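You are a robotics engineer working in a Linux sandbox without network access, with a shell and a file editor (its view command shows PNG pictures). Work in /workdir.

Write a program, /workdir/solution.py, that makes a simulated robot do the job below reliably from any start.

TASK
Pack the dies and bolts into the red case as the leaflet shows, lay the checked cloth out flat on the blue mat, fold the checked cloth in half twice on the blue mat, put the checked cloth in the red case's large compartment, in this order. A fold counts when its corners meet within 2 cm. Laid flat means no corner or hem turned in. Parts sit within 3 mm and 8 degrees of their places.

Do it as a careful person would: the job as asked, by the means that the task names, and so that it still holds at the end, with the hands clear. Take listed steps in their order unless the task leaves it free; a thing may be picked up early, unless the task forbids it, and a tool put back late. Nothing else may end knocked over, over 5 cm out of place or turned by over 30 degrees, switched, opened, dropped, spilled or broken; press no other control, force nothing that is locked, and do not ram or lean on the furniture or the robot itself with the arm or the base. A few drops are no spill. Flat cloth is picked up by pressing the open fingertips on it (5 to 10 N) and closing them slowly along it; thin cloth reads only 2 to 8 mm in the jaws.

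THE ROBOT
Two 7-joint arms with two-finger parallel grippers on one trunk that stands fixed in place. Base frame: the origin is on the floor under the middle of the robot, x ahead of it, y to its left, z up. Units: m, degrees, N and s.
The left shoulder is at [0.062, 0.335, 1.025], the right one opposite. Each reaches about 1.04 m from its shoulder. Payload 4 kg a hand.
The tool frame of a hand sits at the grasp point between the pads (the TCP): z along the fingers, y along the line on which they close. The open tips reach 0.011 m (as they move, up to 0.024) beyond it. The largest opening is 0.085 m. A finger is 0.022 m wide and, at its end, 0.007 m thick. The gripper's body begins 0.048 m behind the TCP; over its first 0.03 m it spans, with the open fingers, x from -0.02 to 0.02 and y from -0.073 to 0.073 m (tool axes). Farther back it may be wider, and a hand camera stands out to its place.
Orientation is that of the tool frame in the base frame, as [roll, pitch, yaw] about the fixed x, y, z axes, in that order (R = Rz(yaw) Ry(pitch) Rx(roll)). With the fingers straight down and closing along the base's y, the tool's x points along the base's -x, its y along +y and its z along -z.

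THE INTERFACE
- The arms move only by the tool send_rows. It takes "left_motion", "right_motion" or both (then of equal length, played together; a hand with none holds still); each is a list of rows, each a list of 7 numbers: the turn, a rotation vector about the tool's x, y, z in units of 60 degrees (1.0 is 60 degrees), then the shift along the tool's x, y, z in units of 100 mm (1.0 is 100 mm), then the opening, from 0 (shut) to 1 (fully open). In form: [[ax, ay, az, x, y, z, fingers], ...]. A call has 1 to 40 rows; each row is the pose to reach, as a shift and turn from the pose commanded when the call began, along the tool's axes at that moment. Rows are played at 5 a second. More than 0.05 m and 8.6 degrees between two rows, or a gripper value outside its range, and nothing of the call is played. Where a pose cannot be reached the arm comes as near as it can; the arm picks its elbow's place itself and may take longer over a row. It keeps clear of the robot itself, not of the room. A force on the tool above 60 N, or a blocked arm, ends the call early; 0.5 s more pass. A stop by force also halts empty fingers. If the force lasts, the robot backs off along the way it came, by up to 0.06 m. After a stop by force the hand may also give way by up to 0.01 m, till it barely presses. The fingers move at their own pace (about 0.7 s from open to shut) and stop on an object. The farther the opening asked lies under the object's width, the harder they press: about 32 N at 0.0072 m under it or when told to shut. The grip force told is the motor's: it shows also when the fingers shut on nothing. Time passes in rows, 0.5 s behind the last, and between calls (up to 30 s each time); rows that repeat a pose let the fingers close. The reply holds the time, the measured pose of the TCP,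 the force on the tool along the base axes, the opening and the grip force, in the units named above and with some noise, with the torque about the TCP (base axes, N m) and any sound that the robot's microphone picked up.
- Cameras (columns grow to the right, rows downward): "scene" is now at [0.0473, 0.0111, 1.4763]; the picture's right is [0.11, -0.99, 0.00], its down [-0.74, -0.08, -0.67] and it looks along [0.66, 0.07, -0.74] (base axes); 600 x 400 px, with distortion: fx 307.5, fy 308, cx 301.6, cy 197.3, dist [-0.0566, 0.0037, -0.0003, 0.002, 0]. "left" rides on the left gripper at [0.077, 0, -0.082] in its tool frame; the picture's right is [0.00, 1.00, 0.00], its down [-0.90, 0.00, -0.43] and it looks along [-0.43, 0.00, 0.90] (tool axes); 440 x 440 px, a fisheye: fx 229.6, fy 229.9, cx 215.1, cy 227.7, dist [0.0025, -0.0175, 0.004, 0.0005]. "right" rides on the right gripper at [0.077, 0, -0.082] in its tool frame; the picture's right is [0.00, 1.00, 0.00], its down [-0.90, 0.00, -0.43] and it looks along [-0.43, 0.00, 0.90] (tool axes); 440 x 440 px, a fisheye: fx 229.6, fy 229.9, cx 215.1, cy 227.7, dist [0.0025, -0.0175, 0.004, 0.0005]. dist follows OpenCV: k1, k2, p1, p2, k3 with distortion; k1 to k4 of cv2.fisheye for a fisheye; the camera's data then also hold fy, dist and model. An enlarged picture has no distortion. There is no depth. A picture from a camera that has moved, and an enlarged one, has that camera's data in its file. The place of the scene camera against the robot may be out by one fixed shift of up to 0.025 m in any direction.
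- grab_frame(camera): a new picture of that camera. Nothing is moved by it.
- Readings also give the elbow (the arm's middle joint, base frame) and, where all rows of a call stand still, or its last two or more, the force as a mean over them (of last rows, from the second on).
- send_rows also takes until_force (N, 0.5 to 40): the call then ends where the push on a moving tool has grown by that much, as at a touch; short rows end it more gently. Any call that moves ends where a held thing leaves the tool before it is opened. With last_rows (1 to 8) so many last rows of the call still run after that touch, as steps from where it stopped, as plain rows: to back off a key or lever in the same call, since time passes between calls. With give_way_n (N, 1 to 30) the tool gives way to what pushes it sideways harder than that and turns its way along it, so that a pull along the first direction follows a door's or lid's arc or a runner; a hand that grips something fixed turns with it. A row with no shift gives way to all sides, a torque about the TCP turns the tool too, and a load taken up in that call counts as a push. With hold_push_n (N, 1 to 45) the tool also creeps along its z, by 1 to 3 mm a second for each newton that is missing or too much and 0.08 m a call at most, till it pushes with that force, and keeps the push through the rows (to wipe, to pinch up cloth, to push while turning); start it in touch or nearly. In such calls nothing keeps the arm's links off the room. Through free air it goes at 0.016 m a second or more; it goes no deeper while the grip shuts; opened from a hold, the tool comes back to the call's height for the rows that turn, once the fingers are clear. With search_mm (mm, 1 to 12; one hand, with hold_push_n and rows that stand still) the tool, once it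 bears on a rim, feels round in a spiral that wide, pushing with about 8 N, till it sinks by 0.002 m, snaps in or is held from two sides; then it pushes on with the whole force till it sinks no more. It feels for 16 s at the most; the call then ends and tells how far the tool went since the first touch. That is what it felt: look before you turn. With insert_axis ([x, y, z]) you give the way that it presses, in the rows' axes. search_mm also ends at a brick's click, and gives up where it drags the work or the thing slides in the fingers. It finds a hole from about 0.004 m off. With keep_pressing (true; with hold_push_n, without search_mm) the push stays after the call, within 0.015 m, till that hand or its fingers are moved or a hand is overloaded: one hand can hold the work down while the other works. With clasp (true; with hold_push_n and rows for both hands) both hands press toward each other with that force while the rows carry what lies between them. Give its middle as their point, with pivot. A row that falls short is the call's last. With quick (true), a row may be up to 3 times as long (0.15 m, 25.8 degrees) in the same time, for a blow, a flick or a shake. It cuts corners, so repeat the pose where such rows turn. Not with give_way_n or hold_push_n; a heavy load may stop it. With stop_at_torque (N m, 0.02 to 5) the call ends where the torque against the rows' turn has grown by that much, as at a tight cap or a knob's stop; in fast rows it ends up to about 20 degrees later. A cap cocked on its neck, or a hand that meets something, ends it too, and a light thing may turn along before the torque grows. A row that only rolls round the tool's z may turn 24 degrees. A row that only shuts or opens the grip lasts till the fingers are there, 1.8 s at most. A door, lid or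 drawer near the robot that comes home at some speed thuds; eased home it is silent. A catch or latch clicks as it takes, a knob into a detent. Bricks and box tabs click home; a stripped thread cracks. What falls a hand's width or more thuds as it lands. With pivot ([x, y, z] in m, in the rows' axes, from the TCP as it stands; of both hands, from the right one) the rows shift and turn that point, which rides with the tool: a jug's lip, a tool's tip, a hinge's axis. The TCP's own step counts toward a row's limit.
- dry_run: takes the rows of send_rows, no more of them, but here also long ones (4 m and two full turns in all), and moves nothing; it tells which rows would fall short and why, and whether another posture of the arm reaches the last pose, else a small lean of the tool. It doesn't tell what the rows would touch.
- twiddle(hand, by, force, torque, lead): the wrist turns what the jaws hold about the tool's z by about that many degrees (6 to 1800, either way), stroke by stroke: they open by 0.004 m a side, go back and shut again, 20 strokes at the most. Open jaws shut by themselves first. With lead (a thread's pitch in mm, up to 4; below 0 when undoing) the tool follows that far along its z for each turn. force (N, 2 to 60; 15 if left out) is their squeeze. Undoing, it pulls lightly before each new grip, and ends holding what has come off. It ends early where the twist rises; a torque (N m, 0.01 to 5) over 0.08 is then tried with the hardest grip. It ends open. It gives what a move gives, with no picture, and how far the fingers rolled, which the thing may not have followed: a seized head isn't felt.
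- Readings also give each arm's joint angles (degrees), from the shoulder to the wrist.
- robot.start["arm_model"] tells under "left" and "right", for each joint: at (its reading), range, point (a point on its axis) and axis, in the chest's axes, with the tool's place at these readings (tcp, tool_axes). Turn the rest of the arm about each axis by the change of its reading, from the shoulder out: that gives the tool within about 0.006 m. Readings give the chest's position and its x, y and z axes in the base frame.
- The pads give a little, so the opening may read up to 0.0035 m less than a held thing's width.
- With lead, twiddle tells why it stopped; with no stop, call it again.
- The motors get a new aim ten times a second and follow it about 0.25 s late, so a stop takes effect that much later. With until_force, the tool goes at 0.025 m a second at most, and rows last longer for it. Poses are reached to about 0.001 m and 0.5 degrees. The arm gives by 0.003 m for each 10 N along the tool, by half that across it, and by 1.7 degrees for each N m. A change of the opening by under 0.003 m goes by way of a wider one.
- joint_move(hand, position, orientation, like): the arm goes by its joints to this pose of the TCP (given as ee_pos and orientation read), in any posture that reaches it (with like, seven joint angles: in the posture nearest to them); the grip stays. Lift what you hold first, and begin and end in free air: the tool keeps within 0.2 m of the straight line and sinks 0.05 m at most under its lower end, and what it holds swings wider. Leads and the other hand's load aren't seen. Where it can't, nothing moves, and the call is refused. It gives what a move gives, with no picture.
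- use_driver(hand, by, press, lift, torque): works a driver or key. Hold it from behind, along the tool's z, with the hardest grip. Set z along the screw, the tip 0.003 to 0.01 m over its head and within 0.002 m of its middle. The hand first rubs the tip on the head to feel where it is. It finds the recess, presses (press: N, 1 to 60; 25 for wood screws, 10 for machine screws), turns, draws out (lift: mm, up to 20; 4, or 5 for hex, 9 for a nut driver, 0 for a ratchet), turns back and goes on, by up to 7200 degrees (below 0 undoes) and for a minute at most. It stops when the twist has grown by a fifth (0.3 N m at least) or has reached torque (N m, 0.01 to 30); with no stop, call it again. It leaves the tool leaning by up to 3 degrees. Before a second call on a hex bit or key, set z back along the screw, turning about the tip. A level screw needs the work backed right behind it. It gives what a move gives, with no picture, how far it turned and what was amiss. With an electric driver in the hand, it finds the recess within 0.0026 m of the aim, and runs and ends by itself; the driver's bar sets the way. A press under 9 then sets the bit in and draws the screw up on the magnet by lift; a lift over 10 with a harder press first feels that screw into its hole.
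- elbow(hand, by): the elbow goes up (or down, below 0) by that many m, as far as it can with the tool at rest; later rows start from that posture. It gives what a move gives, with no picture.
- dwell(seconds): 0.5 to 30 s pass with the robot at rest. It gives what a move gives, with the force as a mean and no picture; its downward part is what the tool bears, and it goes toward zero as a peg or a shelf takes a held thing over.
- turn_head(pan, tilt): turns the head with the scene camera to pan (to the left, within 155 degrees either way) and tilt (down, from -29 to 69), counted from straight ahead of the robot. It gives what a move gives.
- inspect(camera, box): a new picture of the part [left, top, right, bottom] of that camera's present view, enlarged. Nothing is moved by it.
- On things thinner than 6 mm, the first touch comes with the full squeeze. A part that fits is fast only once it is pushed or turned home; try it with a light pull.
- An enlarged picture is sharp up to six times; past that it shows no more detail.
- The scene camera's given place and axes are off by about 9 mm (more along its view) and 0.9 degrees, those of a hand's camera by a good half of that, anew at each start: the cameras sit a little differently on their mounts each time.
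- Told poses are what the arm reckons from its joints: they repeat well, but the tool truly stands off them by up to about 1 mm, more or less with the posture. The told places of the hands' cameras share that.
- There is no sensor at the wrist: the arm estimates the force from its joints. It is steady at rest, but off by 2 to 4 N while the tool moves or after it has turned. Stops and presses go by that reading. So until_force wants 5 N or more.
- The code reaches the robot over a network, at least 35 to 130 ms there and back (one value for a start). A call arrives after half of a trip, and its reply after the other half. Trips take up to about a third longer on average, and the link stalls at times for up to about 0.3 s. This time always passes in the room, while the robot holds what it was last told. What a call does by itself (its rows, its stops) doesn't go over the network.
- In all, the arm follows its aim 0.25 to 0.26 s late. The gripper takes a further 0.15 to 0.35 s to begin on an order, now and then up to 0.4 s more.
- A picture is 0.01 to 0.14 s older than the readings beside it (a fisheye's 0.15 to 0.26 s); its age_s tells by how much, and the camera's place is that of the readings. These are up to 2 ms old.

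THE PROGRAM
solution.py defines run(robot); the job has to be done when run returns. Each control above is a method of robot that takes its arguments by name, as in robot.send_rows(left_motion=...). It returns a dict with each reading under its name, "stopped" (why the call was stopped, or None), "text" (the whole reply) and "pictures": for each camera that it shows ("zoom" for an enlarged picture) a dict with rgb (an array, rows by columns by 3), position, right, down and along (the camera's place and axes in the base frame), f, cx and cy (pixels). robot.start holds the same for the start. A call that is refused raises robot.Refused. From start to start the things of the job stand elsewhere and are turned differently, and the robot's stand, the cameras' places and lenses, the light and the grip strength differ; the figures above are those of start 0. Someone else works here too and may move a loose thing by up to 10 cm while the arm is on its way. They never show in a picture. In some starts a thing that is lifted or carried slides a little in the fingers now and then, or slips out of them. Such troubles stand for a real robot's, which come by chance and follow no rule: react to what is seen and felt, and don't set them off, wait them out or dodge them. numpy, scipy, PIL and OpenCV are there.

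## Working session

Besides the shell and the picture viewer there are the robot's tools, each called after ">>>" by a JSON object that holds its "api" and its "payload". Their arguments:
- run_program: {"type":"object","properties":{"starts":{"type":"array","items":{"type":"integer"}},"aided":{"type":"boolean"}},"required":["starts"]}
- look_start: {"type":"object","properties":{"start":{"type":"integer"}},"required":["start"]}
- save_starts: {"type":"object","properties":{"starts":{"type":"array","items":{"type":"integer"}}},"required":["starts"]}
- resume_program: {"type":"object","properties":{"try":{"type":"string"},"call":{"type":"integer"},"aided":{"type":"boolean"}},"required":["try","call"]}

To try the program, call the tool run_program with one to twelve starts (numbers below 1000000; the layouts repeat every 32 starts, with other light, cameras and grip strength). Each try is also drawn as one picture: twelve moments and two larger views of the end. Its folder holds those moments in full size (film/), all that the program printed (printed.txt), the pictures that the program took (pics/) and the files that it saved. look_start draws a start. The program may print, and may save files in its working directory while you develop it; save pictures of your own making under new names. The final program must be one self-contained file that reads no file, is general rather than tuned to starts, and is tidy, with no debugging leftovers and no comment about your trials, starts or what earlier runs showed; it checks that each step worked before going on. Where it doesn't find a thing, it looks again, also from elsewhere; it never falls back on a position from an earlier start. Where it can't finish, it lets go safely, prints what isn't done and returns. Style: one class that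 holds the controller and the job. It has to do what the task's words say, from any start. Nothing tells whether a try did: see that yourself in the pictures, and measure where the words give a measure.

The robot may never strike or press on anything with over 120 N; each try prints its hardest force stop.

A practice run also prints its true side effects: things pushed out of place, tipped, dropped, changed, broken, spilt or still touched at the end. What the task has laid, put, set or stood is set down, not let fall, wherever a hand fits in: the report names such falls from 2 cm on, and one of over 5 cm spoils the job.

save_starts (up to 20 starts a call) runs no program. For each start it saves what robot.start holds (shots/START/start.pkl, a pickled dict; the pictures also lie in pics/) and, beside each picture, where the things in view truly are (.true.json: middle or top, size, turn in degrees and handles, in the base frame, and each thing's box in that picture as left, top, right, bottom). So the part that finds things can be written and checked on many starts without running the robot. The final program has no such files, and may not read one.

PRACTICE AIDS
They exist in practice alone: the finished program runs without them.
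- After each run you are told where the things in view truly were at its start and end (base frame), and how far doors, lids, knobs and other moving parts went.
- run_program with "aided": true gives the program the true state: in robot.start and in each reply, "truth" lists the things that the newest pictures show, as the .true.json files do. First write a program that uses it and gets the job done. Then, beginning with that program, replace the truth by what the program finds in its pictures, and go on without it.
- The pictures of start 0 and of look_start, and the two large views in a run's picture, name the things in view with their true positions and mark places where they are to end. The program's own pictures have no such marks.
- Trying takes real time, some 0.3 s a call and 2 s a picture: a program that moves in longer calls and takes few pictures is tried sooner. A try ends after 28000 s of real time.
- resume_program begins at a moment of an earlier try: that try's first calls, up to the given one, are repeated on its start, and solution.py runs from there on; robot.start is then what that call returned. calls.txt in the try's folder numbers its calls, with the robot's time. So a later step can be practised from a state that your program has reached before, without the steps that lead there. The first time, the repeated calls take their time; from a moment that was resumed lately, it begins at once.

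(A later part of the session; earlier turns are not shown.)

```bash
cd /workdir && cat exp/dev.py exp/p1.py tools/build.py tools/ed.py tools/ld.py tools/v.py tools/pl.sh; ls runs | tail -8; ls tools exp
```

```text
import time, json, pickle, traceback
np.set_printoptions(precision=4, suppress=True, linewidth=200)
class Dev(DieSetJob):
    def __init__(self, robot):
        self.n=0; self.t0=time.time(); self.log=open('log.txt','w'); self.pics=0
        super().__init__(robot); pickle.dump(dict(robot.start),open('start.pkl','wb'))
    def note(self,*a):
        print(f"[{self.n} {self.readings['clock']:.0f}s {time.time()-self.t0:.0f}r]",*a,file=self.log,flush=True)
    def state(self):
        return {k:v for k,v in self.__dict__.items() if k not in('robot','log','readings','first_pictures','t0','pics','loose','packed')}|dict(loose_=[(x.shape.name,*x[1:]) for x in self.loose],packed_=[SEATS.index(x) for x in self.packed])
    def call(self,control,**kw):
        self.n+=1
        r=super().call(control,**kw)
        if control in('grab_frame','inspect'):
            p=dict(next(iter(r['pictures'].values())),camera=kw['camera'])
            pickle.dump(dict(pic=p,state=self.state(),readings={k:v for k,v in self.readings.items() if k!='pictures'}),open(f'p{self.n:03d}.pkl','wb'))
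            self.note(' ',control,kw)
        else:
            hs=[h for h in HANDS if h+'_motion' in kw or kw.get('hand')==h]
            self.note(' ',control,{k:(len(v) if 'motion' in k else v) for k,v in kw.items() if k not in('position','orientation','like','hand')},*[f"{h[0]}{self.pose(h).round(4)} F{r[h+'_ft_force']} w{r[h+'_gripper_width']} g{r[h+'_grasp_force']} e{self.to_table(h,r[h+'_elbow'],np.eye(3))[0].round(2)} j{self.joints(h).round().astype(int).tolist()}" for h in hs],(r['stopped'] or '')[:150],{k:v for k,v in r.items() if not k.startswith(('left_','right_','chest','head')) and 'joints allow' not in k and k not in('stopped','text','clock','truth','pictures')} or '')
        return r
    def true(self,name):
        return [t for t in self.readings.get('truth',[]) if name in t['name']]
    def tt(self,p): return self.to_table(self.near_hand,p,np.eye(3))[0]
    def own(self):
        c=self.true('checked cloth')
        return np.array([self.tt(p) for p in c[0]['own_corners']]) if c else np.full((4,3),9.)
    def peek(self,box=None):
        p=self.first_pictures['scene']
        px=self.project(p,np.array([[-.2,.25,0],[-.2,-.25,0],[.2,.25,.36],[.2,-.25,.36]]) if box is None else np.array(box))
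        self.call('inspect',camera='scene',box=[int(v) for v in (*np.maximum(px.min(0),0),*np.minimum(px.max(0),(600,400)))])
    def look_at_cloth(self,*a,**k):
        c=super().look_at_cloth(*a,**k); t=self.true('checked cloth')
        self.note('CLOTH',c and round(c.area,4),self.own().round(3).tolist(),t and (t[0]['lies_open'],t[0]['top_z']))
        return c
    @classmethod
    def resume(cls,robot,run,upto=9999):
        import glob,re
        if '_' not in run:
            key=lambda d:abs(np.array(pickle.load(open(sorted(glob.glob(d+'/p*.pkl'))[-1],'rb'))['readings']['head pan, tilt'])-robot.start['head pan, tilt']).sum()
            run=min(glob.glob(f'/workdir/runs/{run}_*'),key=key).split('/')[-1]; print(run)
        s=cls.__new__(cls); d=pickle.load(open([f for f in sorted(glob.glob(f'/workdir/runs/{run}/p*.pkl')) if int(f[-7:-4])<=upto][-1],'rb'))
        s.__dict__.update(d['state']); s.loose=[Sighting({q.shape.name:q.shape for q in SEATS}[x[0]],*x[1:]) for x in d['state'].get('loose_',[])]; s.packed=[SEATS[i] for i in d['state'].get('packed_',[])]; s.robot=robot; s.n=0; s.t0=time.time(); s.log=open('log.txt','w')
        s.readings={**d['readings'],**robot.start}
        st=pickle.load(open(glob.glob(f"/workdir/runs/*_start{run.split('start')[1]}/start.pkl")[0],'rb'))
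        now=s.readings; s.readings=st; s.first_pictures={n:s.prepare(st['pictures'][n],n) for n in s.frame}; s.readings=now
        s.gap={h:(s.width(h) if s.readings[h+'_grasp_force']<3 else 0) for h in HANDS}
        return s
class E(Dev):
    def move_on(self,seen,seat):
        super().move_on(seen,seat)
        self.note('TRUE',[(self.tt(t['centre']).round(3).tolist(),t['tilt']) for t in self.true(seat.shape.name) if 'centre' in t])
    def find_case(self):
        super().find_case(); h=self.packer; self.note(self.frame)
        for q,z in (((.091,.065),.014),((-.05,0),.004),((.091,.036),.024),((-.05,.2),.002)):
            a,b=(touching(self.in_case(q,z+d),0,24,0,.002)[0] for d in (.008,-.008)); a[0]+=.009; b[0]+=.009
            self.travel({h:a},.06); self.move({h:[b]},.0015,until_force=6); self.note('TOUCH',z,fingertips(self.pose(h)))
def run(robot):
    s=E(robot)
    try:
        s.find_workplace(); s.pack_parts(); s.travel(s.rest)
    except Exception: s.note(traceback.format_exc()); print('EXC')
import sys,glob
src=''.join(open(f).read() for f in sorted(glob.glob('/workdir/src/*.py')))
open('/workdir/tools/core.py','w').write(src)
for f in sys.argv[1:]: src+='\n'+open(f).read()
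open('/workdir/solution.py','w').write(src)
def sub(f,a,b,new):
    f='/workdir/'+f;s=open(f).read();i=s.index(a);j=s.index(b,i+1) if b else len(s);open(f,'w').write(s[:i]+new+s[j:])
def rep(f,a,new):
    f='/workdir/'+f;s=open(f).read();assert s.count(a)==1,(s.count(a),a);open(f,'w').write(s.replace(a,new))
import sys,pickle,glob,re; sys.path.insert(0,'/workdir/tools')
from core import *
import core
from mont import mont
np.set_printoptions(precision=4,suppress=True,linewidth=200)
class U(pickle.Unpickler):
    def find_class(s,m,n):
        try: return super().find_class(m,n)
        except Exception: return getattr(core,n)
def load(f):
    d=U(open(f,'rb')).load(); s=DieSetJob.__new__(DieSetJob); s.white_balance=dict.fromkeys(('left','right','scene'),1.); s.__dict__.update(d['state']); s.readings=d['readings']; s.note=print
    s.loose=[Sighting({q.shape.name:q.shape for q in SEATS}[x[0]],*x[1:]) for x in d['state'].get('loose_',[])]; s.packed=[SEATS[i] for i in d['state'].get('packed_',[])]
    p=s.prepare(d['pic'],d['pic']['camera']); s.cam=p['camera']
    s.tt=lambda q:s.to_table(s.cam,q,np.eye(3))[0]
    s.true=lambda n:[t for t in s.readings.get('truth',[]) if n in t['name']]
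    return s,p
def top(s,p,c=(0,0),half=.18,step=.001,z=.003):
    return np.nan_to_num(s.colours(p,at_height(level_grid(c,half,step),z)))[::-1,::-1,::-1].clip(0,255).astype(np.uint8).copy()
def bgr(p): return p['rgb'][...,::-1].astype(np.uint8).copy()
def recal(d):
    """calibration of an old run, redone with the present code"""
    fs=sorted(glob.glob(d+'/p*.pkl')); s,_=load(fs[7]); st=pickle.load(open(f"/workdir/shots/{d.split('start')[1]}/start.pkl",'rb'))
    for k in (0,3):
        V=[load(f)[1] for f in fs[k:k+3]]; h=V[0]['camera']; s.readings=st; V=[s.prepare(st['pictures'][h],h)]+V; s.readings=load(fs[k+2])[0].readings; s.chance=np.random.default_rng(0); s.e=s.calibrate(h,V)
    return s
def upd(f,s0):
    s,p=load(f); s.frame=s0.frame; s.mount=s0.mount; s.white_balance=s0.white_balance; s.chance=np.random.default_rng(0); return s,p
# v.py cols size run_start:idx,idx ... raw pictures
import sys; from ld import *
ims=[];lab=[]
cols=int(sys.argv[1]); size=int(sys.argv[2])
for a in sys.argv[3:]:
    r,_,ix=a.partition(':'); d=glob.glob(f'/workdir/runs/{r.split("_")[0]}_start{r.split("_")[1]}')[0]
    fs=[f for f in sorted(glob.glob(d+'/p*.pkl')) if int(f[-7:-4])>=int(ix[:-1])] if ix.endswith('+') else [f'{d}/p{int(i):03d}.pkl' for i in ix.split(',')]
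    for f in fs:
        s,p=load(f); im=bgr(p); k=size/max(im.shape); im=cv2.resize(im,None,fx=k,fy=k,interpolation=cv2.INTER_AREA)
        ims.append(im); lab.append(r+' '+f[-7:-4]+' '+'x'.join(map(str,p['rgb'].shape[1::-1])))
mont(ims,cols,'/workdir/view/a.png',1,lab)
#!/bin/bash
# parts log of runs with prefix $1
cd /workdir; for d in runs/$1*; do echo $d; grep -vE "^\[[^]]*\]   " $d/log.txt | grep -vE "^  *[~^]|${2:-XXX}" | sed -E 's/ +/ /g; s/\b0\././g; s/ [0-9]+r\]/]/; s/ die//g' | cut -c1-${3:-200}; done
024_start11
025_start11
026_start11
027_start11
028_start0
028_start3
029_start0
029_start3
exp:
base.py
dev.py
e1.py
e10.py
e11.py
e12.py
e13.py
e2.py
e3.py
e4.py
e5.py
e6.py
e7.py
e8.py
e9.py
eb.py
f1.py
fingers.txt
p1.py

tools:
build.py
case_ba.py
cl.sh
common.py
core.py
cs.py
cv.py
ed.py
elb.py
fake.py
last.sh
ld.py
lg.sh
mont.py
ov.py
pl.sh
t1.py
t2.py
t3.py
t4.py
t5.py
t6.py
t7.py
t8.py
t9.py
tab.py
tab2.py
tab3.py
v.py
```

```bash
cd /workdir && cat src/40_cloth.py
```

```text
    # ------------------------------------------------------------------ seeing the cloth

    def look_at_cloth(self):
        """Looks down on the mat and makes out the cloth on it; None if it is not there."""
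        hand, other, middle = self.near_hand, self.far_hand, np.zeros(2)
        square_on = -self.outward(hand, middle)
        self.travel({hand: self.viewpoint(hand, middle, 0.17, 0.36, square_on),
                     other: self.rest[other]})
        return self.cloth_in(self.enlarge(hand, at_height(level_grid(middle, MAT_HALF, 0.01), 0)))

    def red_lines(self, rgb):
        """How much thin red lines stand out in a map's colours."""
        red = cv2.GaussianBlur(np.nan_to_num(np.maximum(redness(rgb), 0)), (0, 0), 0.8)
        return cv2.morphologyEx(red, cv2.MORPH_TOPHAT, disc(5))

    def cloth_in(self, picture):
        ground = level_grid((0, 0), MAP_HALF, MAP_STEP)
        rgb = self.colours(picture, at_height(ground, 0.004))
        blue = cv2.GaussianBlur(blueness(rgb), (0, 0), 0.8)
        if (blue <= 0.1).sum() < 2000:
            return None
        level = 0.35 * np.median(blue[blue > 0.19]) + 0.65 * np.median(blue[blue <= 0.1])
        mask = cv2.morphologyEx((blue < level).astype(np.uint8), cv2.MORPH_OPEN, disc(1))
        mask = ndimage.binary_fill_holes(largest_patch(mask)).astype(np.uint8)
        contour = cv2.findContours(mask, cv2.RETR_EXTERNAL, cv2.CHAIN_APPROX_NONE)[0][0][:, 0]
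        outline = ground[contour[:, 1], contour[:, 0]]
        area = cv2.contourArea(outline.astype(np.float32), oriented=True)
        outline = ndimage.gaussian_filter1d(outline[::1 if area > 0 else -1], 1.2, 0, mode="wrap")
        depth = ndimage.distance_transform_edt(np.pad(mask, 1), MAP_STEP)[1:-1, 1:-1]
        cloth = Cloth(depth.astype(np.float32), self.red_lines(rgb), outline, abs(area), [])
        return cloth._replace(tips=self.tips_of(cloth))

    def tips_of(self, cloth):
        """The places where the outline turns sharply."""
        outline = cloth.outline
        ahead = bearing(np.roll(outline, -14, axis=0) - outline)
        turn = wrap(ahead - bearing(outline - np.roll(outline, 14, axis=0)))
        tips = []
        peaks = (turn > 30) & (turn >= ndimage.maximum_filter1d(turn, 29, mode="wrap"))
        for index in np.flatnonzero(peaks):
            near = np.roll(outline, -index, axis=0)
            if any(length(tip.point - near[0]) < 0.01 for tip in tips):
                continue
            first, last = bearing(near[22] - near[4]), bearing(near[-22] - near[-4])
            angle = (last - first) % 360
            tip = Tip(near[0], first + angle / 2, angle, False)
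            tips.append(tip._replace(corner=self.is_corner(cloth, tip)))
        return tips

    def four_corners(self, cloth):
        """The points of the outline that reach farthest into its bounding rectangle's corners."""
        angle = cv2.minAreaRect(cloth.outline.astype(np.float32))[2]
        diagonals = direction(wrap(angle, 90) + np.array([45, 135, 225, 315]))
        return cloth.outline[np.argmax(diagonals @ cloth.outline.T, axis=1)]

    def flaw(self, cloth, size):
        """How far the outline strays from a rectangle of the given size, in and out together."""
        def beyond(place):
            past = np.abs(turned(cloth.outline - place[:2], -place[2])) - np.divide(size, 2)
            return length(np.maximum(past, 0)) + np.minimum(past.max(1), 0)

        centre, _, angle = cv2.minAreaRect(cloth.outline.astype(np.float32))
        place = least_squares(beyond, [*centre, wrap(angle, 90)], x_scale=(1, 1, 500)).x
        corners = place[:2] + turned(combinations((-0.5, 0.5), (-0.5, 0.5)) * size, place[2])
        blunt = length(corners[:, None] - cloth.outline).min(1).max() / np.sqrt(2)
        return max(beyond(place).max(), 0) + max(-beyond(place).min(), blunt)

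    def middle_lines(self, cloth):
        """The two lines that halve the cloth: from its left to its right edge, and near to far."""
        corners = self.four_corners(cloth)
        middles = (corners + np.roll(corners, -1, axis=0)) / 2
        lines = [first + np.linspace(-0.2, 1.2, 500)[:, None] * (last - first)
                 for first, last in (middles[::2], middles[1::2])]
        return [line[on_map(cloth.depth, line) > 0.0005][[0, -1]] for line in lines]

    # ------------------------------------------------------------------ holding the cloth

    def cheapest(self, hand, poses, costs, count=40):
        """The cheapest usable ones of rows of poses, with their costs."""
        found = []
        for batch in np.array_split(np.argsort(costs), len(costs) // 150 + 1):
            found.extend(batch[self.usable(hand, poses[batch])])
            if len(found) >= count:
                break
        found = np.array(found[:3 * count], int)
        return poses[found], costs[found]

    def touch_choices(self, hand, spots, headings, costs, gap, pitches=LEANS):
        """Poses with the fingertips on the mat, given a spot and a cost for each of some headings."""
        index, pitches = combinations(range(len(headings)), pitches).astype(int).T
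        spots = np.broadcast_to(spots, (len(headings), 2))[index]
        headings, costs = np.array(headings)[index], np.broadcast_to(costs, len(headings))[index]
        poses = touching(at_height(spots, MAT_TOP), headings, pitches, 0, gap)
        wound = np.abs(wrap(headings - self.outward(hand, spots)))
        return self.cheapest(hand, poses, costs + 0.8 * np.abs(pitches) + 0.1 * wound)

    def spot_choices(self, hand, spot, gap, pitches=LEANS):
        """Poses with the fingertips on one spot of the mat, turned any way."""
        headings = self.outward(hand, spot) + np.arange(-90, 91, 15.0)
        return self.touch_choices(hand, spot, headings, 0, gap, pitches)

    def tip_choices(self, hand, cloth, point, heading, gap):
        """Poses for a pinch as near to a point as leaves both fingertips well on the cloth."""
        headings = heading + np.arange(-180, 180, 15.0)
        near = level_grid(point, 0.06, 0.002).reshape(-1, 2)
        ahead, aside = direction(headings)[:, None], direction(headings + 90)[:, None]
        depth = np.min([on_map(cloth.depth, near + side * offset) for side in (1, -1)
                        for offset in (aside * (gap / 2 + 0.004), ahead * 0.015)], axis=0)
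        off = length(near - point) + 10 * np.maximum(gap / 4 - depth, 0)
        costs = 0.8 * np.abs(wrap(headings - heading, 180)) + 1000 * off.min(1)
        return self.touch_choices(hand, near[off.argmin(1)], headings, costs, gap)

    def hold_choices(self, hand, point, heading, pitch):
        """Poses that hold the cloth at a point, the less turned from the given angles the better."""
        turns, pitches, rolls = combinations(np.arange(-120, 121, 15), np.arange(-24, 66, 12),
                                             np.arange(-48, 49, 12)).T
        poses = touching(point, heading + turns, pitches, rolls, 0)
        poses[:, Z] += 0.008 * np.abs(np.sin(np.radians(rolls)))
        costs = np.abs(turns) + 0.5 * np.abs(pitches - pitch) + 0.8 * np.abs(rolls)
        return self.cheapest(hand, poses, costs)

    def pair_up(self, choices):
        """The cheapest poses, one from each hand's choices, that keep the arms apart."""
        if not all(len(poses) for poses, _ in choices.values()):
            return None, np.inf
        balls = {hand: self.arm_balls(hand, self.postures(hand, poses)[0], poses)
                 for hand, (poses, _) in choices.items()}
        cost = choices["left"][1][:, None] + choices["right"][1]
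        for batch in np.array_split(np.argsort(cost, axis=None), cost.size // 300 + 1):
            left, right = np.unravel_index(batch, cost.shape)
            apart = self.arms_clearance(balls["left"][left], balls["right"][right]) > 0.012
            if apart.any():
                left, right = left[apart][0], right[apart][0]
                poses = choices["left"][0][left], choices["right"][0][right]
                return dict(zip(HANDS, poses)), cost[left, right]
        return None, np.inf

    def handiest(self, choices):
        """Of both hands' choices the cheapest pose, by its hand."""
        hands = [hand for hand in HANDS if len(choices[hand][0])]
        if not hands:
            raise RuntimeError("the cloth is out of reach")
        hand = min(hands, key=lambda hand: choices[hand][1][0])
        return {hand: choices[hand][0][0]}

    def has_cloth(self, hand):
        return self.gap[hand] == 0 and self.width(hand) > 0.0009

    def hover_over(self, poses):
        """Takes hands to just above the poses, an idle hand out of the way; returns where they are."""
        hover = {hand: changed(pose, -tool_axes(pose)[:, 2] * 0.005) for hand, pose in poses.items()}
        self.travel({**self.rest, **hover}, 0.09)
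        return hover

    def pinch(self, poses, toward=None):
        """Presses open fingertips on the cloth and shuts them slowly; True if all have cloth.

        A fingertip on the side of the given point stays where it is, so as not to pull there."""
        hover = self.hover_over(poses)
        ways = {}
        for hand, pose in hover.items():
            closing = direction(pose[HEADING] + 90)
            share = 0 if toward is None else closing @ unit(toward - fingertips(pose)[:2])
            gaps = pose[GAP] * np.array([1, 1, 1, 1, 1, 0.8, 0.6, 0.4, 0.2, 0, 0])
            ways[hand] = [changed(pose, at_height(closing * share * (pose[GAP] - late) / 2, 0), gap=gap)
                          for late, gap in zip(gaps, gaps[1:])]
        self.move(ways, hold_push_n=8)
        self.move({hand: [changed(self.pose(hand), UP * 0.012)] * 2 for hand in poses})
        return all(self.has_cloth(hand) for hand in poses)

    def stroke(self, poses, shifts, force):
        """Presses fingertips on the cloth and slides each by its shift."""
        hover = self.hover_over(poses)
        self.move({hand: [pose] * 4 + [changed(pose, at_height(shift, 0))]
                   for (hand, pose), shift in zip(hover.items(), shifts)}, 0.007, hold_push_n=force)
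        self.move({hand: [changed(self.pose(hand), UP * 0.04)] for hand in poses})

    def let_go(self, hands, gap=PINCH_GAP, sweep=(0, 0)):
        """Opens the hands by a gap and lifts them; a sweep on the way lays the pinched ridge over."""
        sweep = at_height(sweep, 0)
        poses = {hand: changed(self.pose(hand), sweep / 6, gap=min(self.width(hand) + gap, OPEN))
                 for hand in hands}
        self.move({hand: [pose] * 3 + [changed(pose, sweep + UP * z) for z in (0.002, 0.04)]
                   for hand, pose in poses.items()}, 0.013)

    def plan_carry(self, poses, stations, turn=0.0):
        """Ways on which hands take the cloth through stations (a point for each hand), and a cost."""
        ways, worst = {hand: [] for hand in poses}, 0.0
        for station in stations:
            chosen, cost = self.pair_up({
                hand: self.hold_choices(hand, point, pose[HEADING] + turn, min(pose[PITCH], 24))
                for (hand, pose), point in zip(poses.items(), station)})
            if chosen is None:
                return None, np.inf
            worst = max(worst, cost)
            for hand, pose in chosen.items():
                ways[hand].append(pose)
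        return ways, worst

    def carry(self, poses, stations, turn=0.0, step=0.03):
        """Takes the cloth, pinched in the given poses, through stations; True if it stays held."""
        ways, _ = self.plan_carry(poses, stations, turn)
        if ways is None:
            raise RuntimeError("the arms cannot carry the cloth that way")
        self.go(ways, step=step)
        return all(self.has_cloth(hand) for hand in poses)

    def abreast(self, middles, across, span):
        """Stations for both hands on either side of the middles, the left one toward `across`."""
        half = at_height(direction(across) * span / 2, 0)
        return [(middle + half, middle - half) for middle in middles]

    def trailing(self, end, heading, hang, drag):
        """Points through which a hanging cloth is laid down, drawn straight on the way.

        Its lower edge comes down on a shallow slope, so that it trails and does not tuck under."""
        profile = [(hang + drag + 0.04, hang + 0.04), (hang + drag + 0.035, hang + 0.012),
                   (hang + drag - 0.035, hang - 0.018), (drag, 0.025), (0, 0.007)]
        return [at_height(end - back * direction(heading), z) for back, z in profile]

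    def strain(self, stations):
        """A cost for how far out, and how far across each other, stations take the arms."""
        shoulders = np.array([self.shoulder(hand)[:2] for hand in HANDS])
        points = np.array(stations)[..., :2]
        crossed = np.abs(wrap(bearing(points[:, 0] - points[:, 1]) - bearing(shoulders[0] - shoulders[1])))
        out = np.maximum(length(points - shoulders).max(0) - 0.7, 0)
        if crossed.max() > 110 or out.max() > 0.26:
            return np.inf
        return 1000 * (out ** 2).sum() + 2 * max(crossed.max() - 45, 0)

    # ------------------------------------------------------------------ spreading the cloth

    def trail_out(self, spot):
        """Lifts the cloth by one spot and trails it out across the mat: a corner comes last."""
        poses = self.handiest({hand: self.spot_choices(hand, spot, 0.04) for hand in HANDS})
        hand, = poses
        if self.pinch(poses):
            heading = 180 + 45 * np.sign(self.shoulder(hand)[Y])
            points = self.trailing(0.13 * direction(heading), heading, 0.28, 0.06)
            self.carry(poses, [[point] for point in (at_height(0.8 * spot, 0.25), *points)],
                       wrap(self.outward(hand, np.zeros(2)) - poses[hand][HEADING]), 0.035)
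        self.let_go([hand])

    def hem_ends(self, cloth, tip):
        """The far ends of the two nearly straight stretches of outline that meet at a tip."""
        start = np.argmin(length(cloth.outline - tip.point))
        for sense in (1, -1):
            run = np.roll(cloth.outline, -start, axis=0)[::sense][4:230]
            bend = np.abs(wrap(bearing(run[10:] - run[:-10]) - bearing(run[10:] - tip.point)))
            yield run[np.argmax(np.append(bend, 99) > 30)]

    def pairs_to_lift(self, cloth):
        """Pairs of points to lift the cloth by, with the odds that they lie on one hem."""
        pairs = []
        for first, second in itertools.combinations(cloth.tips, 2):
            chord = second.point - first.point
            slants = wrap(np.array([first.inward - bearing(chord), bearing(-chord) - second.inward]))
            askew = min(np.abs(wrap(slants - side)).max() for side in (45, -45))
            odds = (0.1, 0.3, 1.0)[first.corner + second.corner] * np.interp(askew, (15, 45), (1, 0.5))
            odds *= np.interp(length(chord), (0.07, 0.1, 0.25, 0.275, 0.3), (0, 0.8, 1, 1, 0.05))
            pairs.append((odds, np.array([first.point, second.point])))
        for tip in cloth.tips:
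            for end in self.hem_ends(cloth, tip) if tip.corner else ():
                odds = np.interp(length(end - tip.point), (0.09, 0.12, 0.2), (0, 0.45, 0.7))
                pairs.append((odds, np.array([tip.point, end])))
        for points in self.lifted_by[-1:]:
            pairs = [(odds * (0.3 if odds < 0.8 and length(pair[:, None] - points).min(1).max() < 0.06
                              else 1), pair) for odds, pair in pairs]
        return sorted((pair for pair in pairs if pair[0] > 0.12), key=lambda pair: -pair[0])

    def plan_spread(self, cloth, points, gap):
        """How to lift the cloth by two points, the left hand's first, and which way to lay it.

        It is laid toward the side that the held hem faces, or that hem would end turned over."""
        chord = bearing(points[0] - points[1])
        facing = np.sign((points.mean(0) - cloth.outline.mean(0)) @ direction(chord + 90))
        options = []
        for across in (0, 90, 180):
            heading = across + 90 * facing
            middles = self.trailing(CLOTH_PLACE + 0.125 * direction(heading), heading, 0.24, 0.035)
            cost = self.strain(self.abreast(middles, across, 0.22)) + 0.3 * abs(wrap(across - chord))
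            options.append((cost + self.strain([points]), across, middles))
        cost, across, middles = min(options, key=lambda option: option[0])
        if np.isinf(cost):
            return cost, None, across, middles
        poses, awkward = self.pair_up({
            hand: self.tip_choices(hand, cloth, point, chord + 90, gap)
            for hand, point in zip(HANDS, points)})
        return cost + awkward, poses, across, middles

    def span(self):
        return length(fingertips(self.pose("left")) - fingertips(self.pose("right")))

    def draw_taut(self, across):
        """Moves the hands apart till the cloth pulls, or as far as one hem could reach."""
        outward = at_height(direction(across), 0) * max(CLOTH_SIDE - self.span(), 0.002) / 2
        self.move({hand: [changed(self.pose(hand), sign * outward)]
                   for hand, sign in zip(HANDS, (1, -1))}, 0.004, until_force=5)

    def spread_once(self, cloth, gap):
        """Lifts the cloth in both hands and lays it down again; False if a pinch missed."""
        plans = [(odds, *self.plan_spread(cloth, points, gap))
                 for odds, pair in self.pairs_to_lift(cloth)[:5] for points in (pair, pair[::-1])]
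        plans = [plan for plan in plans if np.isfinite(plan[1])]
        if not plans:
            self.trail_out(self.spot_by_edge(cloth))
            return True
        odds, cost, poses, across, middles = max(plans, key=lambda plan: plan[0] - plan[1] / 600)
        self.note("PAIR", odds, cost, across, [fingertips(p)[:2] for p in poses.values()], [p[3:5] for p in poses.values()])
        caught = self.pinch(poses, np.mean([fingertips(pose)[:2] for pose in poses.values()], axis=0))
        if caught:
            left, right = (fingertips(self.pose(hand)) for hand in HANDS)
            turn = wrap(across - bearing(left - right))
            lift = [at_height((left + right) / 4, 0.2), at_height(middles[0] / 2, 0.29)]
            span = min(self.span() - 0.005, 0.22)
            if self.carry(poses, self.abreast(lift, across, span), turn, 0.035):
                self.draw_taut(across)
            self.note("SPAN", self.span(), [self.width(h) for h in HANDS])
            stations = self.abreast(middles, across, self.span() - 0.008)
            self.carry(poses, stations, turn)
            self.lifted_by.append(np.array(stations[-1])[:, :2])
        self.let_go(HANDS)
        return caught

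    def spot_by_edge(self, cloth):
        """Some spot of the cloth, near its outline, that has room for both fingertips."""
        ground = level_grid((0, 0), MAP_HALF, MAP_STEP)
        spots = ground[np.abs(cloth.depth - min(0.026, cloth.depth.max())) < 0.002]
        return spots[self.chance.integers(len(spots))]

    def smooth(self, cloth):
        """Draws the cloth a little way across the mat by two corners: its wrinkles sink flat."""
        corners = self.four_corners(cloth)
        middle = corners.mean(0)
        hems = np.stack([corners, np.roll(corners, -1, axis=0)], axis=1)
        hem = hems[np.argmax((hems.mean(1) - middle) @ (CLOTH_PLACE - middle))]
        ahead = unit(hem.mean(0) - middle)
        way = ahead * np.clip((CLOTH_PLACE - middle) @ ahead + 0.012, 0.02, 0.04)
        plans = [(*self.pair_up({hand: self.spot_choices(hand, spot, 0.002)
                                 for hand, spot in zip(HANDS, spots)}), spots)
                 for spots in (middle + 0.84 * (ends - middle) for ends in (hem, hem[::-1]))]
        poses, _, spots = min(plans, key=lambda plan: plan[1])
        if poses:
            self.stroke(poses, way + 0.007 * unit(spots - spots.mean(0)), 6)

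    def spread_cloth(self):
        """Lays the cloth out flat on the mat and returns it as seen."""
        gap, flaws = PINCH_GAP, []
        for _ in range(30):
            cloth = self.look_at_cloth()
            if cloth is None or cloth.area < 0.014:
                self.trail_out(self.find_heap())
                continue
            flaws.append(self.flaw(cloth, (CLOTH_SIDE, CLOTH_SIDE)))
            if flaws[-1] < 0.011:
                return cloth
            if cloth.area > 0.88 * CLOTH_SIDE ** 2 and (len(flaws) < 2 or flaws[-1] < 0.8 * flaws[-2]):
                self.smooth(cloth)
            else:
                gap = PINCH_GAP if self.spread_once(cloth, gap) else min(gap + 0.005, 0.045)
                flaws.clear()
        raise RuntimeError("the cloth does not come to lie flat")

    # ------------------------------------------------------------------ folding and stowing

    def crease_choices(self, hand, end, inward, at_open_edge):
        """Poses for a pinch across a crease, near one end.

        Where two layers lie open, the fingers' lowest edge has to be on the very rim."""
        spot = end + 0.014 * direction(inward)
        if not at_open_edge:
            return self.touch_choices(hand, spot, (inward, inward + 180), (0, 10), PINCH_GAP)
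        return self.touch_choices(hand, spot, (inward,), 0, PINCH_GAP, range(30, 55, 6))

    def plan_fold(self, ends, heading, open_end):
        """How the left and the right hand take the ends of a crease and lay it toward a heading."""
        chord = bearing(ends[0] - ends[1])
        turn = wrap(heading + 90 - chord, 180) if heading else wrap(90 - chord)
        end = FOLDED_PLACE + (CLOTH_SIDE / 4 - 0.015) * direction(heading)
        stations = self.abreast(self.trailing(end, heading, CLOTH_SIDE / 2 - 0.013, 0.03),
                                chord + turn, length(ends[0] - ends[1]) - 0.03)
        if abs(turn) > 120 or np.isinf(self.strain([at_height(ends, 0), *stations])):
            return np.inf, None, stations, turn
        poses, cost = self.pair_up({
            hand: self.crease_choices(hand, end, inward, np.array_equal(end, open_end))
            for hand, end, inward in zip(HANDS, ends, (chord + 180, chord))})
        if poses:
            cost += 0.3 * abs(turn) + self.plan_carry(poses, stations, turn)[1]
        return cost, poses, stations, turn

    def fold(self, creases, heading, open_end=None):
        """Lifts the cloth at both ends of the handiest crease, so that its halves hang side by
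        side, and lays it down with the crease toward the heading.  Returns it as seen then."""
        plans = [self.plan_fold(ends, heading, open_end)
                 for crease in creases for ends in (crease, crease[::-1])]
        cost, poses, stations, turn = min(plans, key=lambda plan: plan[0])
        if np.isinf(cost):
            raise RuntimeError("the arms cannot reach the crease")
        self.note("FOLD", cost, turn, [fingertips(p)[:2] for p in poses.values()], [p[3:5] for p in poses.values()])
        sweep = np.zeros(2)
        if self.pinch(poses):
            left, right = (fingertips(pose) for pose in poses.values())
            for share in np.linspace(0, 1, int(abs(turn) / 25) + 2)[:-1]:
                middle = (left + right) / 2 * (1 - share) + np.mean(stations[0], axis=0) * share
                self.carry(poses, self.abreast([at_height(middle, 0.16)], bearing(left - right) + share * turn,
                                               length(left - right) - 0.002), share * turn, 0.022)
            self.carry(poses, stations, turn, 0.025)
            sweep = 0.022 * direction(heading)
        self.let_go(HANDS, 0.013, sweep)
        return self.look_at_cloth()

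    def bare_lower_layer(self, edge, inward):
        """Slides the upper layer back from the open edge, so that a pinch there takes the lower."""
        poses = self.handiest({hand: self.touch_choices(hand, edge + 0.026 * direction(inward),
                                                        (inward,), 0, 0.002, range(10, 50, 6))
                               for hand in HANDS})
        self.stroke({hand: changed(pose, UP * 0.003) for hand, pose in poses.items()},
                    [0.02 * direction(inward)], 3)

    def pat(self, spot, height):
        """Presses the stacked corners down: they tend to stand up."""
        poses = self.handiest({hand: self.spot_choices(hand, spot, 0.004, range(0, 50, 6))
                               for hand in HANDS})
        self.stroke({hand: changed(pose, UP * height) for hand, pose in poses.items()}, [(0, 0.001)], 3)

    def is_folded(self, cloth, size):
        return cloth is not None and self.flaw(cloth, np.multiply(size, CLOTH_SIDE)) < 0.013

    def fold_twice(self, cloth):
        """Folds the flat cloth in half twice; returns it as seen, or None where a fold went wrong."""
        for _ in range(3):
            if cloth and cloth.area > 0.9 * CLOTH_SIDE ** 2:
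                cloth = self.fold(self.middle_lines(cloth), 0)
        if not self.is_folded(cloth, (0.5, 1)):
            return None
        for _ in range(3):
            if cloth and cloth.area > 0.44 * CLOTH_SIDE ** 2:
                crease = self.middle_lines(cloth)[1]
                self.bare_lower_layer(crease[0], bearing(crease[1] - crease[0]))
                cloth = self.fold([crease], -90, crease[0])
        if not self.is_folded(cloth, (0.5, 0.5)):
            return None
        corners = self.four_corners(cloth)
        self.pat(corners[1] + 0.01 * unit(corners[3] - corners[1]), 0.005)
        return cloth

    def scoop_choices(self, hand, spot, heading, end):
        """Poses with one fingertip on the folded cloth and the other on the mat before its crease."""
        pitches = np.arange(10, 56, 5)
        pitches = pitches[self.usable(hand, touching(end, 0, pitches, 0, 0))]
        poses = touching(at_height(spot, MAT_TOP), heading, pitches, 5, SCOOP_GAP)
        return self.cheapest(hand, poses, pitches) if len(poses) else (poses, pitches)

    def stow_cloth(self, cloth):
        """Takes the folded cloth by its crease and draws it over the case's wall into the compartment."""
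        middle = self.in_case(COMPARTMENT)
        for _ in range(4):
            trailing, crease = self.middle_lines(cloth)[0]
            spot = crease + (SCOOP_GAP / 2 - 0.008) * unit(trailing - crease)
            points = [at_height(self.in_case(COMPARTMENT + (0, ahead)), z) for ahead, z in (
                (0.165, 0.025), (0.115, 0.05), (0.025, 0.05), (-0.025, 0.035), (-0.04, 0.014))]
            poses = self.handiest({
                hand: self.scoop_choices(hand, spot, bearing(crease - trailing) + 90, points[-1])
                for hand in HANDS})
            (hand, pose), = poses.items()
            if self.pinch(poses, trailing):
                self.go({hand: touching(points, self.case[2], pose[PITCH], np.zeros(5), 0)}, step=0.025)
                self.let_go([hand], 0.014, 0.018 * direction(self.case[2] - 90))
                break
            self.let_go([hand])
            cloth = self.look_at_cloth()
        self.pat(middle + (-0.058, 0.062), 0.008)
```

```bash
cd /workdir && cat exp/e10.py tools/cl.sh tools/cv.py tools/cs.py tools/fake.py tools/t9.py; tools/pl.sh 029_start3 XXX 170 | head -60
```

```text
class E(Dev):
    SPREADS=8
    def is_corner(self,c,t): return bool(length(self.own()[:,:2]-t.point).min()<.010 and t.angle<125)
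    def peek(self,*a):
        super().peek(*a); self.note('HANG',[self.width(h) for h in HANDS],self.own().round(3).tolist())
    def flaw(self,c):
        f=super().flaw(c); self.note('flaw',round(f,4)); return f
    def find_heap(self): return self.tt(self.true('checked cloth')[0]['centre'])[:2]
    def clear_mat(self,T):
        P=[self.tt(t['centre']) for t in T if 'die' in t['name'] and 'case' not in t['name']]
        for i,c in enumerate(P):
            if c[1]<.205:
                h='left'; G=level_grid((-.125,.30),(.055,.06),.01).reshape(-1,2)
                d=G[np.argmax(length(G[:,None]-np.array(P)[:,:2]).min(1))]; P[i]=np.array([*d,c[2]])
                for pt in range(0,70,5):
                    g=np.array([*c+UP*.015,0,pt,0,.06]); g[0]-=.012*np.sin(np.radians(pt)); g[2]-=.012*(1-np.cos(np.radians(pt))); e=changed(g,P[i]-c)
                    if self.usable(h,np.array([g,e])).all(): break
                self.travel({h:g}); self.move({h:[changed(g,gap=0)]*2+[changed(g,UP*.06,gap=0),changed(e,UP*.06,gap=0),changed(e,gap=0),changed(e,gap=0),e,e]})
def run(robot):
    s=E(robot); T=robot.start['truth']; v=int(robot.start['pictures']['scene']['f']*10)
    try:
        s.find_workplace(); s.travel({s.near_hand:s.rest[s.near_hand]}) if s.near_hand=='right' else 0; s.clear_mat(T); s.readings['truth']=T
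        if s.near_hand=='right': s.travel({'left':s.rest['left']})
        s.trail_out(s.find_heap())
        c=s.spread_cloth(); g=(.024,.032)[v%2]; s.note('VAR',g)
        s.fold(s.creases_of(c),np.array([-.06,0]),(0,180),g); c=s.look_at_cloth()
        s.fold(s.creases_of(c)[1:],np.array([-.06,-.05]),(-90,),.04); c=s.look_at_cloth()
    except Exception: s.note(traceback.format_exc()); print('EXC')
#!/bin/bash
# cloth summary + montage of newest run: cl.sh cols scale firstpic
cd /workdir; r=$(ls runs | sort | tail -1); n=${r%%_*}; st=${r##*start}
python3 tools/cs.py $n; grep -E "HANG|CLOTH" runs/$r/log.txt | tail -n +2 | sed 's/0\././g;s/, /,/g' | cut -c1-200
cd tools; python3 cv.py ${1:-4} ${2:-1} ${n}_$st:${3:-3}+; date +%T
# cv.py cols scale run:idx,idx run:idx ...  top views of cloth pictures with true corners; run:N+ = all pictures from N on
import sys; from ld import *
ims=[];lab=[]
cols=int(sys.argv[1]); sc=float(sys.argv[2])
for a in sys.argv[3:]:
    r,_,ix=a.partition(':'); d=glob.glob(f'/workdir/runs/{r.split("_")[0]}_start{r.split("_")[1]}')[0]
    fs=[f for f in sorted(glob.glob(d+'/p*.pkl')) if int(f[-7:-4])>=int(ix[:-1])] if ix.endswith('+') else [f'{d}/p{int(i):03d}.pkl' for i in ix.split(',')]
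    for f in fs:
        s,p=load(f)
        if s.cam=='scene' or s.camera_pose(p)[0][2]<.22:
            im=bgr(p); k=400*sc/max(im.shape); im=cv2.resize(im,None,fx=k,fy=k,interpolation=cv2.INTER_AREA)
        else:
            pl,ax=s.camera_pose(p); cy=-.25 if (pl-ax[:,2]*pl[2]/ax[2,2])[1]<-.2 else 0
            im=top(s,p,(0,cy),half=.2,step=.001/sc)
            for t in s.true('checked cloth'):
                for q in t['own_corners']:
                    q=s.tt(q); cv2.circle(im,(int((.2+cy-q[1])*1000*sc),int((.2-q[0])*1000*sc)),3,(0,255,0),1)
        ims.append(im); lab.append(r+' '+f[-7:-4])
mont(ims,cols,'/workdir/view/a.png',1,lab)
import sys,re,glob,ast,numpy as np
for d in sorted(glob.glob(f'/workdir/runs/{sys.argv[1]}*'),key=lambda d:int(d.split('start')[1])):
    o=[]
    L=open(d+'/log.txt').read().splitlines()
    for l in L:
        n=l.split(' ')[0][1:]
        if 'hold_push' in l and 'search' not in l: o.append('w'+'/'.join('%.1f'%(1000*float(x)) for x in re.findall(r' w([\d.]+)',l)))
        elif '] CLOTH' in l:
            m=re.search(r'CLOTH (\S+) (\[\[.*\]\]) \(?([\d.]*)',l);C=np.array(ast.literal_eval(m[2]))*1000
            D=sorted((np.linalg.norm((C[i]-C[j])[:2]),np.linalg.norm(C[i]-C[j])) for i in range(4) for j in range(i))
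            o.append(f'|#{n} {m[3]}'+''.join(' <%.0f,%.0f>'%x for x in D if x[0]<60 and fold))
        elif '] flaw' in l: o.append('f%.0f'%(1000*float(l.split()[-1])))
        elif '] PAIR' in l: o.append('p%.2f'%float(l.split()[4])); fold=False
        elif '] SPAN' in l: o.append('s%.0f'%(1000*float(l.split()[4]))+('!' if re.search(r'0\.0[,\]]|0\.000',l) else ''))
        elif '] FOLD' in l: o.append('FOLD'); fold=True
        elif '] VAR' in l: o.append('V'+l.split('VAR')[1])
        elif 'Error' in l and not l.startswith(' '): o.append(l[:90])
        elif 'stopped' in l and 'as much as was asked' not in l: o.append(f'(#{n} '+l[l.index('stopped'):][15:75]+')')
        elif n=='1': fold=False
    print(d.split('/')[-1],' '.join(o),[l for l in L if l.startswith('[')][-1].split(']')[0])
"""kinematics-only stand-in for the robot, to check plans offline"""
from common import *
from core import *
import time
np.set_printoptions(precision=4,suppress=True,linewidth=200)
class Fake:
    class Refused(Exception): pass
    def __init__(s,n):
        s.start=start(n); s.k=DieSetJob(s); s.r=dict(s.start); s.n=n
        m=[t for t in truth(n) if t['name']=='blue mat'][0]
        s.true=np.array([*m['top'][:2],.74,m['yaw']+90])
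        for f in s.k.frame.values(): f[:]=s.true
        s.k.table_ends=[-9,.443]; s.k.readings=s.r; s.worst=1;s.worst2=1; s.t=0; s.swings=0; s.short=0
    def setq(s,h,q,gap=None):
        k=s.k;_,_,p,A=k.chain(h,q[None]);T=Rotation.from_euler('z',s.true[3],degrees=True).as_matrix()
        s.r[h+'_joint angles']=q.tolist();s.r[h+'_ee_pos']=(T@p[0]+s.true[:3]).tolist();s.r[h+'_orientation']=Rotation.from_matrix(T@A[0]).as_euler('xyz',degrees=True).tolist()
        if gap is not None:k.gap[h]=gap;s.r[h+'_gripper_width']=max(gap,.002)
        b=k.arm_balls(h,q[None],k.pose(h)[None]);o=k.other(h)
        s.worst=min(s.worst,k.room_clearance(b)[0]);s.worst2=min(s.worst2,k.arms_clearance(b,k.arm_balls(o,k.joints(o)[None],k.pose(o)[None]))[0])
    def joint_move(s,hand,position,orientation,like):
        s.t+=np.abs(s.k.joints(hand)-like).max()/20+.8;s.swings+=1
        for q in np.linspace(s.k.joints(hand),like,20): s.setq(hand,q)
        return dict(s.r,stopped=None)
    def send_rows(s,left_motion=None,right_motion=None,**kw):
        M={h:np.array(m) for h,m in(('left',left_motion),('right',right_motion)) if m}
        P={h:s.k.pose(h) for h in M};s.t+=.6
        for h,m in M.items():
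            mm=np.vstack([np.zeros(7),m]);R=Rotation.from_rotvec(mm[:,:3]*60,degrees=True)
            lim=3 if kw.get('quick') else 1
            assert length(np.diff(mm[:,3:6],axis=0)).max()<=.5*lim and np.degrees((R[:-1].inv()*R[1:]).magnitude()).max()<=8.6*lim
        for i in range(len(next(iter(M.values())))):
            dt=.2
            for h,m in M.items():
                A=tool_axes(P[h]);e=Rotation.from_matrix(A@Rotation.from_rotvec(m[i,:3]*60,degrees=True).as_matrix()).as_euler('xyz',degrees=True)
                q,ok=s.k.follow(h,s.k.joints(h)[None],np.array([[*(P[h][:3]+A@m[i,3:6]*.1),e[2],-e[1],e[0]-180,0]]),5)
                s.short+=not ok[0]
                dt=max(dt,np.abs(q[0]-s.k.joints(h)).max()/35);s.setq(h,q[0],m[i,6]*OPEN)
            s.t+=dt
        return dict(s.r,stopped=None)
    def grab_frame(s,camera): return dict(pictures=s.start['pictures'])
if __name__=='__main__':
  for n in range(32):
    f=Fake(n);j=DieSetJob(f);t=time.time()
    P=list(j.first_pictures.values());ok=j.find_mat(P);j.find_table_ends(P);e=j.frame['left']-f.true;ends=np.array(j.table_ends)
    def cal(h,v): j.frame[h]=f.true.copy()
    j.calibrate=cal;ft=j.find_table_ends;j.find_table_ends=lambda p:ft(p) if len(p)==3 else 0
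    vp=j.viewpoint
    def vv(*a):
        p=vp(*a)
        if n in(0,1,3):print('   ',a[0],p)
        return p
    j.viewpoint=vv
    j.find_workplace()
    print(n,ok,e,ends,'room %.3f arms %.3f t %.0f swings %d short %d cpu %.1f'%(f.worst,f.worst2,f.t,f.swings,f.short,time.time()-t),[j.rest[h][[0,1,3]] for h in HANDS] if n in(0,1,3,5,24) else '')
from t1 import *
import sys
SH={q.shape.name:q.shape for q in SEATS}
def setup(n):
    f,j=ready(n); j.case=np.array([-.005,-.305,0,0]); j.packer=j.nearest_hand(j.in_case((.09,0)))
    tt=lambda q:j.to_table('left',q,np.eye(3))[0]
    j.loose=[Sighting(SH[x['name'].replace('die bolt','bolt')],tt(x['centre'])-UP*x['size'][2]/2,UP,1) for x in truth(n) if 'die' in x['name'] and 'case' not in x['name']]
    j.fixtures=level_grid((-.02,.29),(.012,.035),.005).reshape(-1,2); j.note=lambda *a:0
    return f,j
if __name__=='__main__':
  for n in map(int,sys.argv[1:]):
    f,j=setup(n); t=time.time(); o=[]
    for seat in SEATS:
        for k in range(3):
            seen=j.find_part(seat.shape); j.loose=[x for x in j.loose if x is not seen]
            try: h,g,e,b,fin=j.choose_move(seen,seat)
            except RuntimeError as ex: o.append('FAIL%s'%seen.base.round(2)); break
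            cl=lambda p:1000*j.clearance(j.hand_balls(p[None]),HAND_BALLS[:,-1])[0]
            o.append('%s%d,%d>%d(%d,%d)'%(h[0],g[PITCH],g[HEADING],e[HEADING],cl(g),cl(e)))
            if fin: break
            j.loose.append(seen._replace(base=b))
        j.packed.append(seat); o.append('|')
    print(n,*o,round(time.time()-t),flush=True)
runs/029_start3
[21 50s] CASE [-.004 -.3039 -.0054 .0807] .6747317803890882
[21 50s] {'left': array([ .5349, -.4511, .7401, -45.1003]), 'right': array([ .5353, -.451 , .7397, -45.0227]), 'scene': array([ .5263, -.4488, .74 , -45. ])}
[23 56s] TOUCH .014 [ .0959 -.2388 .014 ]
[25 60s] TOUCH .004 [-.0444 -.3037 .0051]
[27 65s] TOUCH .024 [ .0967 -.2691 .023 ]
[29 69s] TOUCH .002 [-.0455 -.1037 .0032]
[37 78s] SURVEY large socket [-.113 .049 -.001] [. . 1.] .69; small spigot [-.038 .09 .005] [. . 1.] .62; medium socket [-.136 .388 -.003] [. . 1.] .61; large spigot [-.0
[37 78s] MOVE small socket 7 right [-.1559 .2396 .0336 31.9552 24. . .046 ] [ .1143 -.2421 .0376 -28.7082 24. . .035 ] [ .1159 -.243 .004 ] True
[39 92s] CLOSE [-.1547 .2401 . ] [. . 1.] .73
[45 103s] SEAT [-.0045 -.3035 . .0807] .57
[45 103s] HOLD [ .0005 -.0006 -.0013] [-. -.4 -. ] .63
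[47 108s] LOWER [-. -.0001 .0003 -.3691 .0646 -.1 . ]
[50 111s] SEATED [ .0003 -.0004 -.0001] .64
[50 111s] TRUE [([.114, -.242, .015], 0)]
[50 111s] MOVE medium socket 18 right [-.1367 .3823 .0325 81.2834 36. . .051 ] [ .1105 -.292 .0365 -34.3155 36. . .04 ] [ .1155 -.2954 .004 ] True
[52 117s] CLOSE [-.1363 .3867 . ] [. . 1.] .72
[58 129s] SEAT [-.0047 -.3024 . .0807] .65
[58 129s] HOLD [ .0015 -.0011 -.0003] [ . -.5 . ] .54
[60 134s] LOWER [-.0001 . .0014 -.0618 .0561 . . ]
[63 137s] SEATED [-.0005 -.0004 -.0012] .69
[63 137s] TRUE [([.114, -.294, .016], 0)]
[63 137s] MOVE large socket 9 right [-.1136 .0489 .0336 14.8619 24. . .058 ] [ .1145 -.3574 .0356 19.1832 24. . .047 ] [ .1154 -.3571 .004 ] True
[65 142s] CLOSE [-.113 .0491 .002 ] [. . 1.] .68
[71 153s] SEAT [-.0052 -.3021 . .0807] .54
[71 153s] HOLD [-.0003 -.0003 -.0016] [ . -.6 . ] .65
[73 158s] LOWER [ .0003 -.0004 .0016 .1395 .0995 -.1 . ]
[76 161s] SEATED [ .0005 -.0006 -.0008] .68
[76 161s] TRUE [([.115, -.357, .017], 0)]
[76 161s] MOVE small spigot 6 right [-.04 .0892 .0393 12.1718 24. . .04 ] [ .0528 -.2402 .0384 -28.3293 24. . .029 ] [ .0547 -.2413 .004 ] True
[78 166s] CLOSE [-.0377 .0904 .0049] [. . 1.] .28
[78 166s] TRUE [([.066, .135, .013], 0)]
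[82 171s] SURVEY large spigot [-.097 .254 -.003] [. . 1.] .60; bolt [-.085 .314 -.003] [. . 1.] .44; medium spigot [-.038 .089 .001] [. . 1.] .62; small spigot [.066 .135
[82 171s] MOVE small spigot 11 right [ .0641 .1335 .0364 38.8484 24. . .04 ] [ .0528 -.2402 .0384 -28.3293 24. . .029 ] [ .0547 -.2413 .004 ] True
[84 188s] CLOSE [.0665 .1354 .002 ] [. . 1.] .58
[90 197s] SEAT [-.0035 -.3035 . .0807] .58
[90 197s] HOLD [-. -.0002 -.0024] [-. .7 -. ] .55
[92 202s] LOWER [-.0001 -.0003 -.0013 -.248 -.2039 .2 . ]
[95 206s] SEATED [ .0003 -.0002 .0006] .54
[95 206s] TRUE [([.056, -.243, .015], 0)]
[95 206s] MOVE medium spigot 6 right [-.0401 .0889 .0358 12.1647 24. . .045 ] [ .0549 -.2943 .0378 -34.8561 24. . .034 ] [ .0565 -.2954 .004 ] True
[97 210s] CLOSE [-.0381 .0894 .002 ] [. . 1.] .54
[103 219s] SEAT [-.0035 -.3031 . .0807] .59
[103 219s] HOLD [-.0004 . -.002 ] [. .4 . ] .54
[105 225s] LOWER [-.0007 -.0006 -.0001 -.2212 -.08 .1 . ]
[108 228s] SEATED [-.0002 -.0006 -.0002] .57
[108 228s] TRUE [([.056, -.295, .016], 0)]
[108 228s] MOVE large spigot 5 right [-.098 .2527 .0327 42.7079 24. . .052 ] [ .0552 -.3582 .0367 17.8006 24. . .041 ] [ .0566 -.3578 .004 ] True
[110 233s] CLOSE [-.0969 .2531 . ] [. . 1.] .6
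[116 246s] SEAT [-.0035 -.3023 . .0807] .59
[116 246s] HOLD [ .001 -.0001 -.002 ] [-. .2 -. ] .61
[118 251s] LOWER [-.0007 -.0004 -.0001 -.3779 .1151 . . ]
[121 254s] SEATED [-.0009 -. -.0007] .55
[121 254s] TRUE [([.055, -.357, .017], 0)]
[121 254s] MOVE bolt 5 right [-.0481 .2122 .0564 36.5374 24. . .029 ] [ .0854 -.3221 .0604 -37.7239 24. . .018 ] [ .0875 -.3237 .004 ] True
[123 260s] CLOSE [-.0453 .2145 . ] [. . 1.] .56
[129 271s] SEAT [-.0045 -.3027 . .0807] .5
[129 271s] HOLD [-.0083 .0071 .0049] [ . -.8 . ] .29
[131 275s] LOWER [ .0003 -.0001 .0136 -.1534 .0602 .1 . ]
[134 277s] SEAT [-.0047 -.3032 . .0807] .47
```

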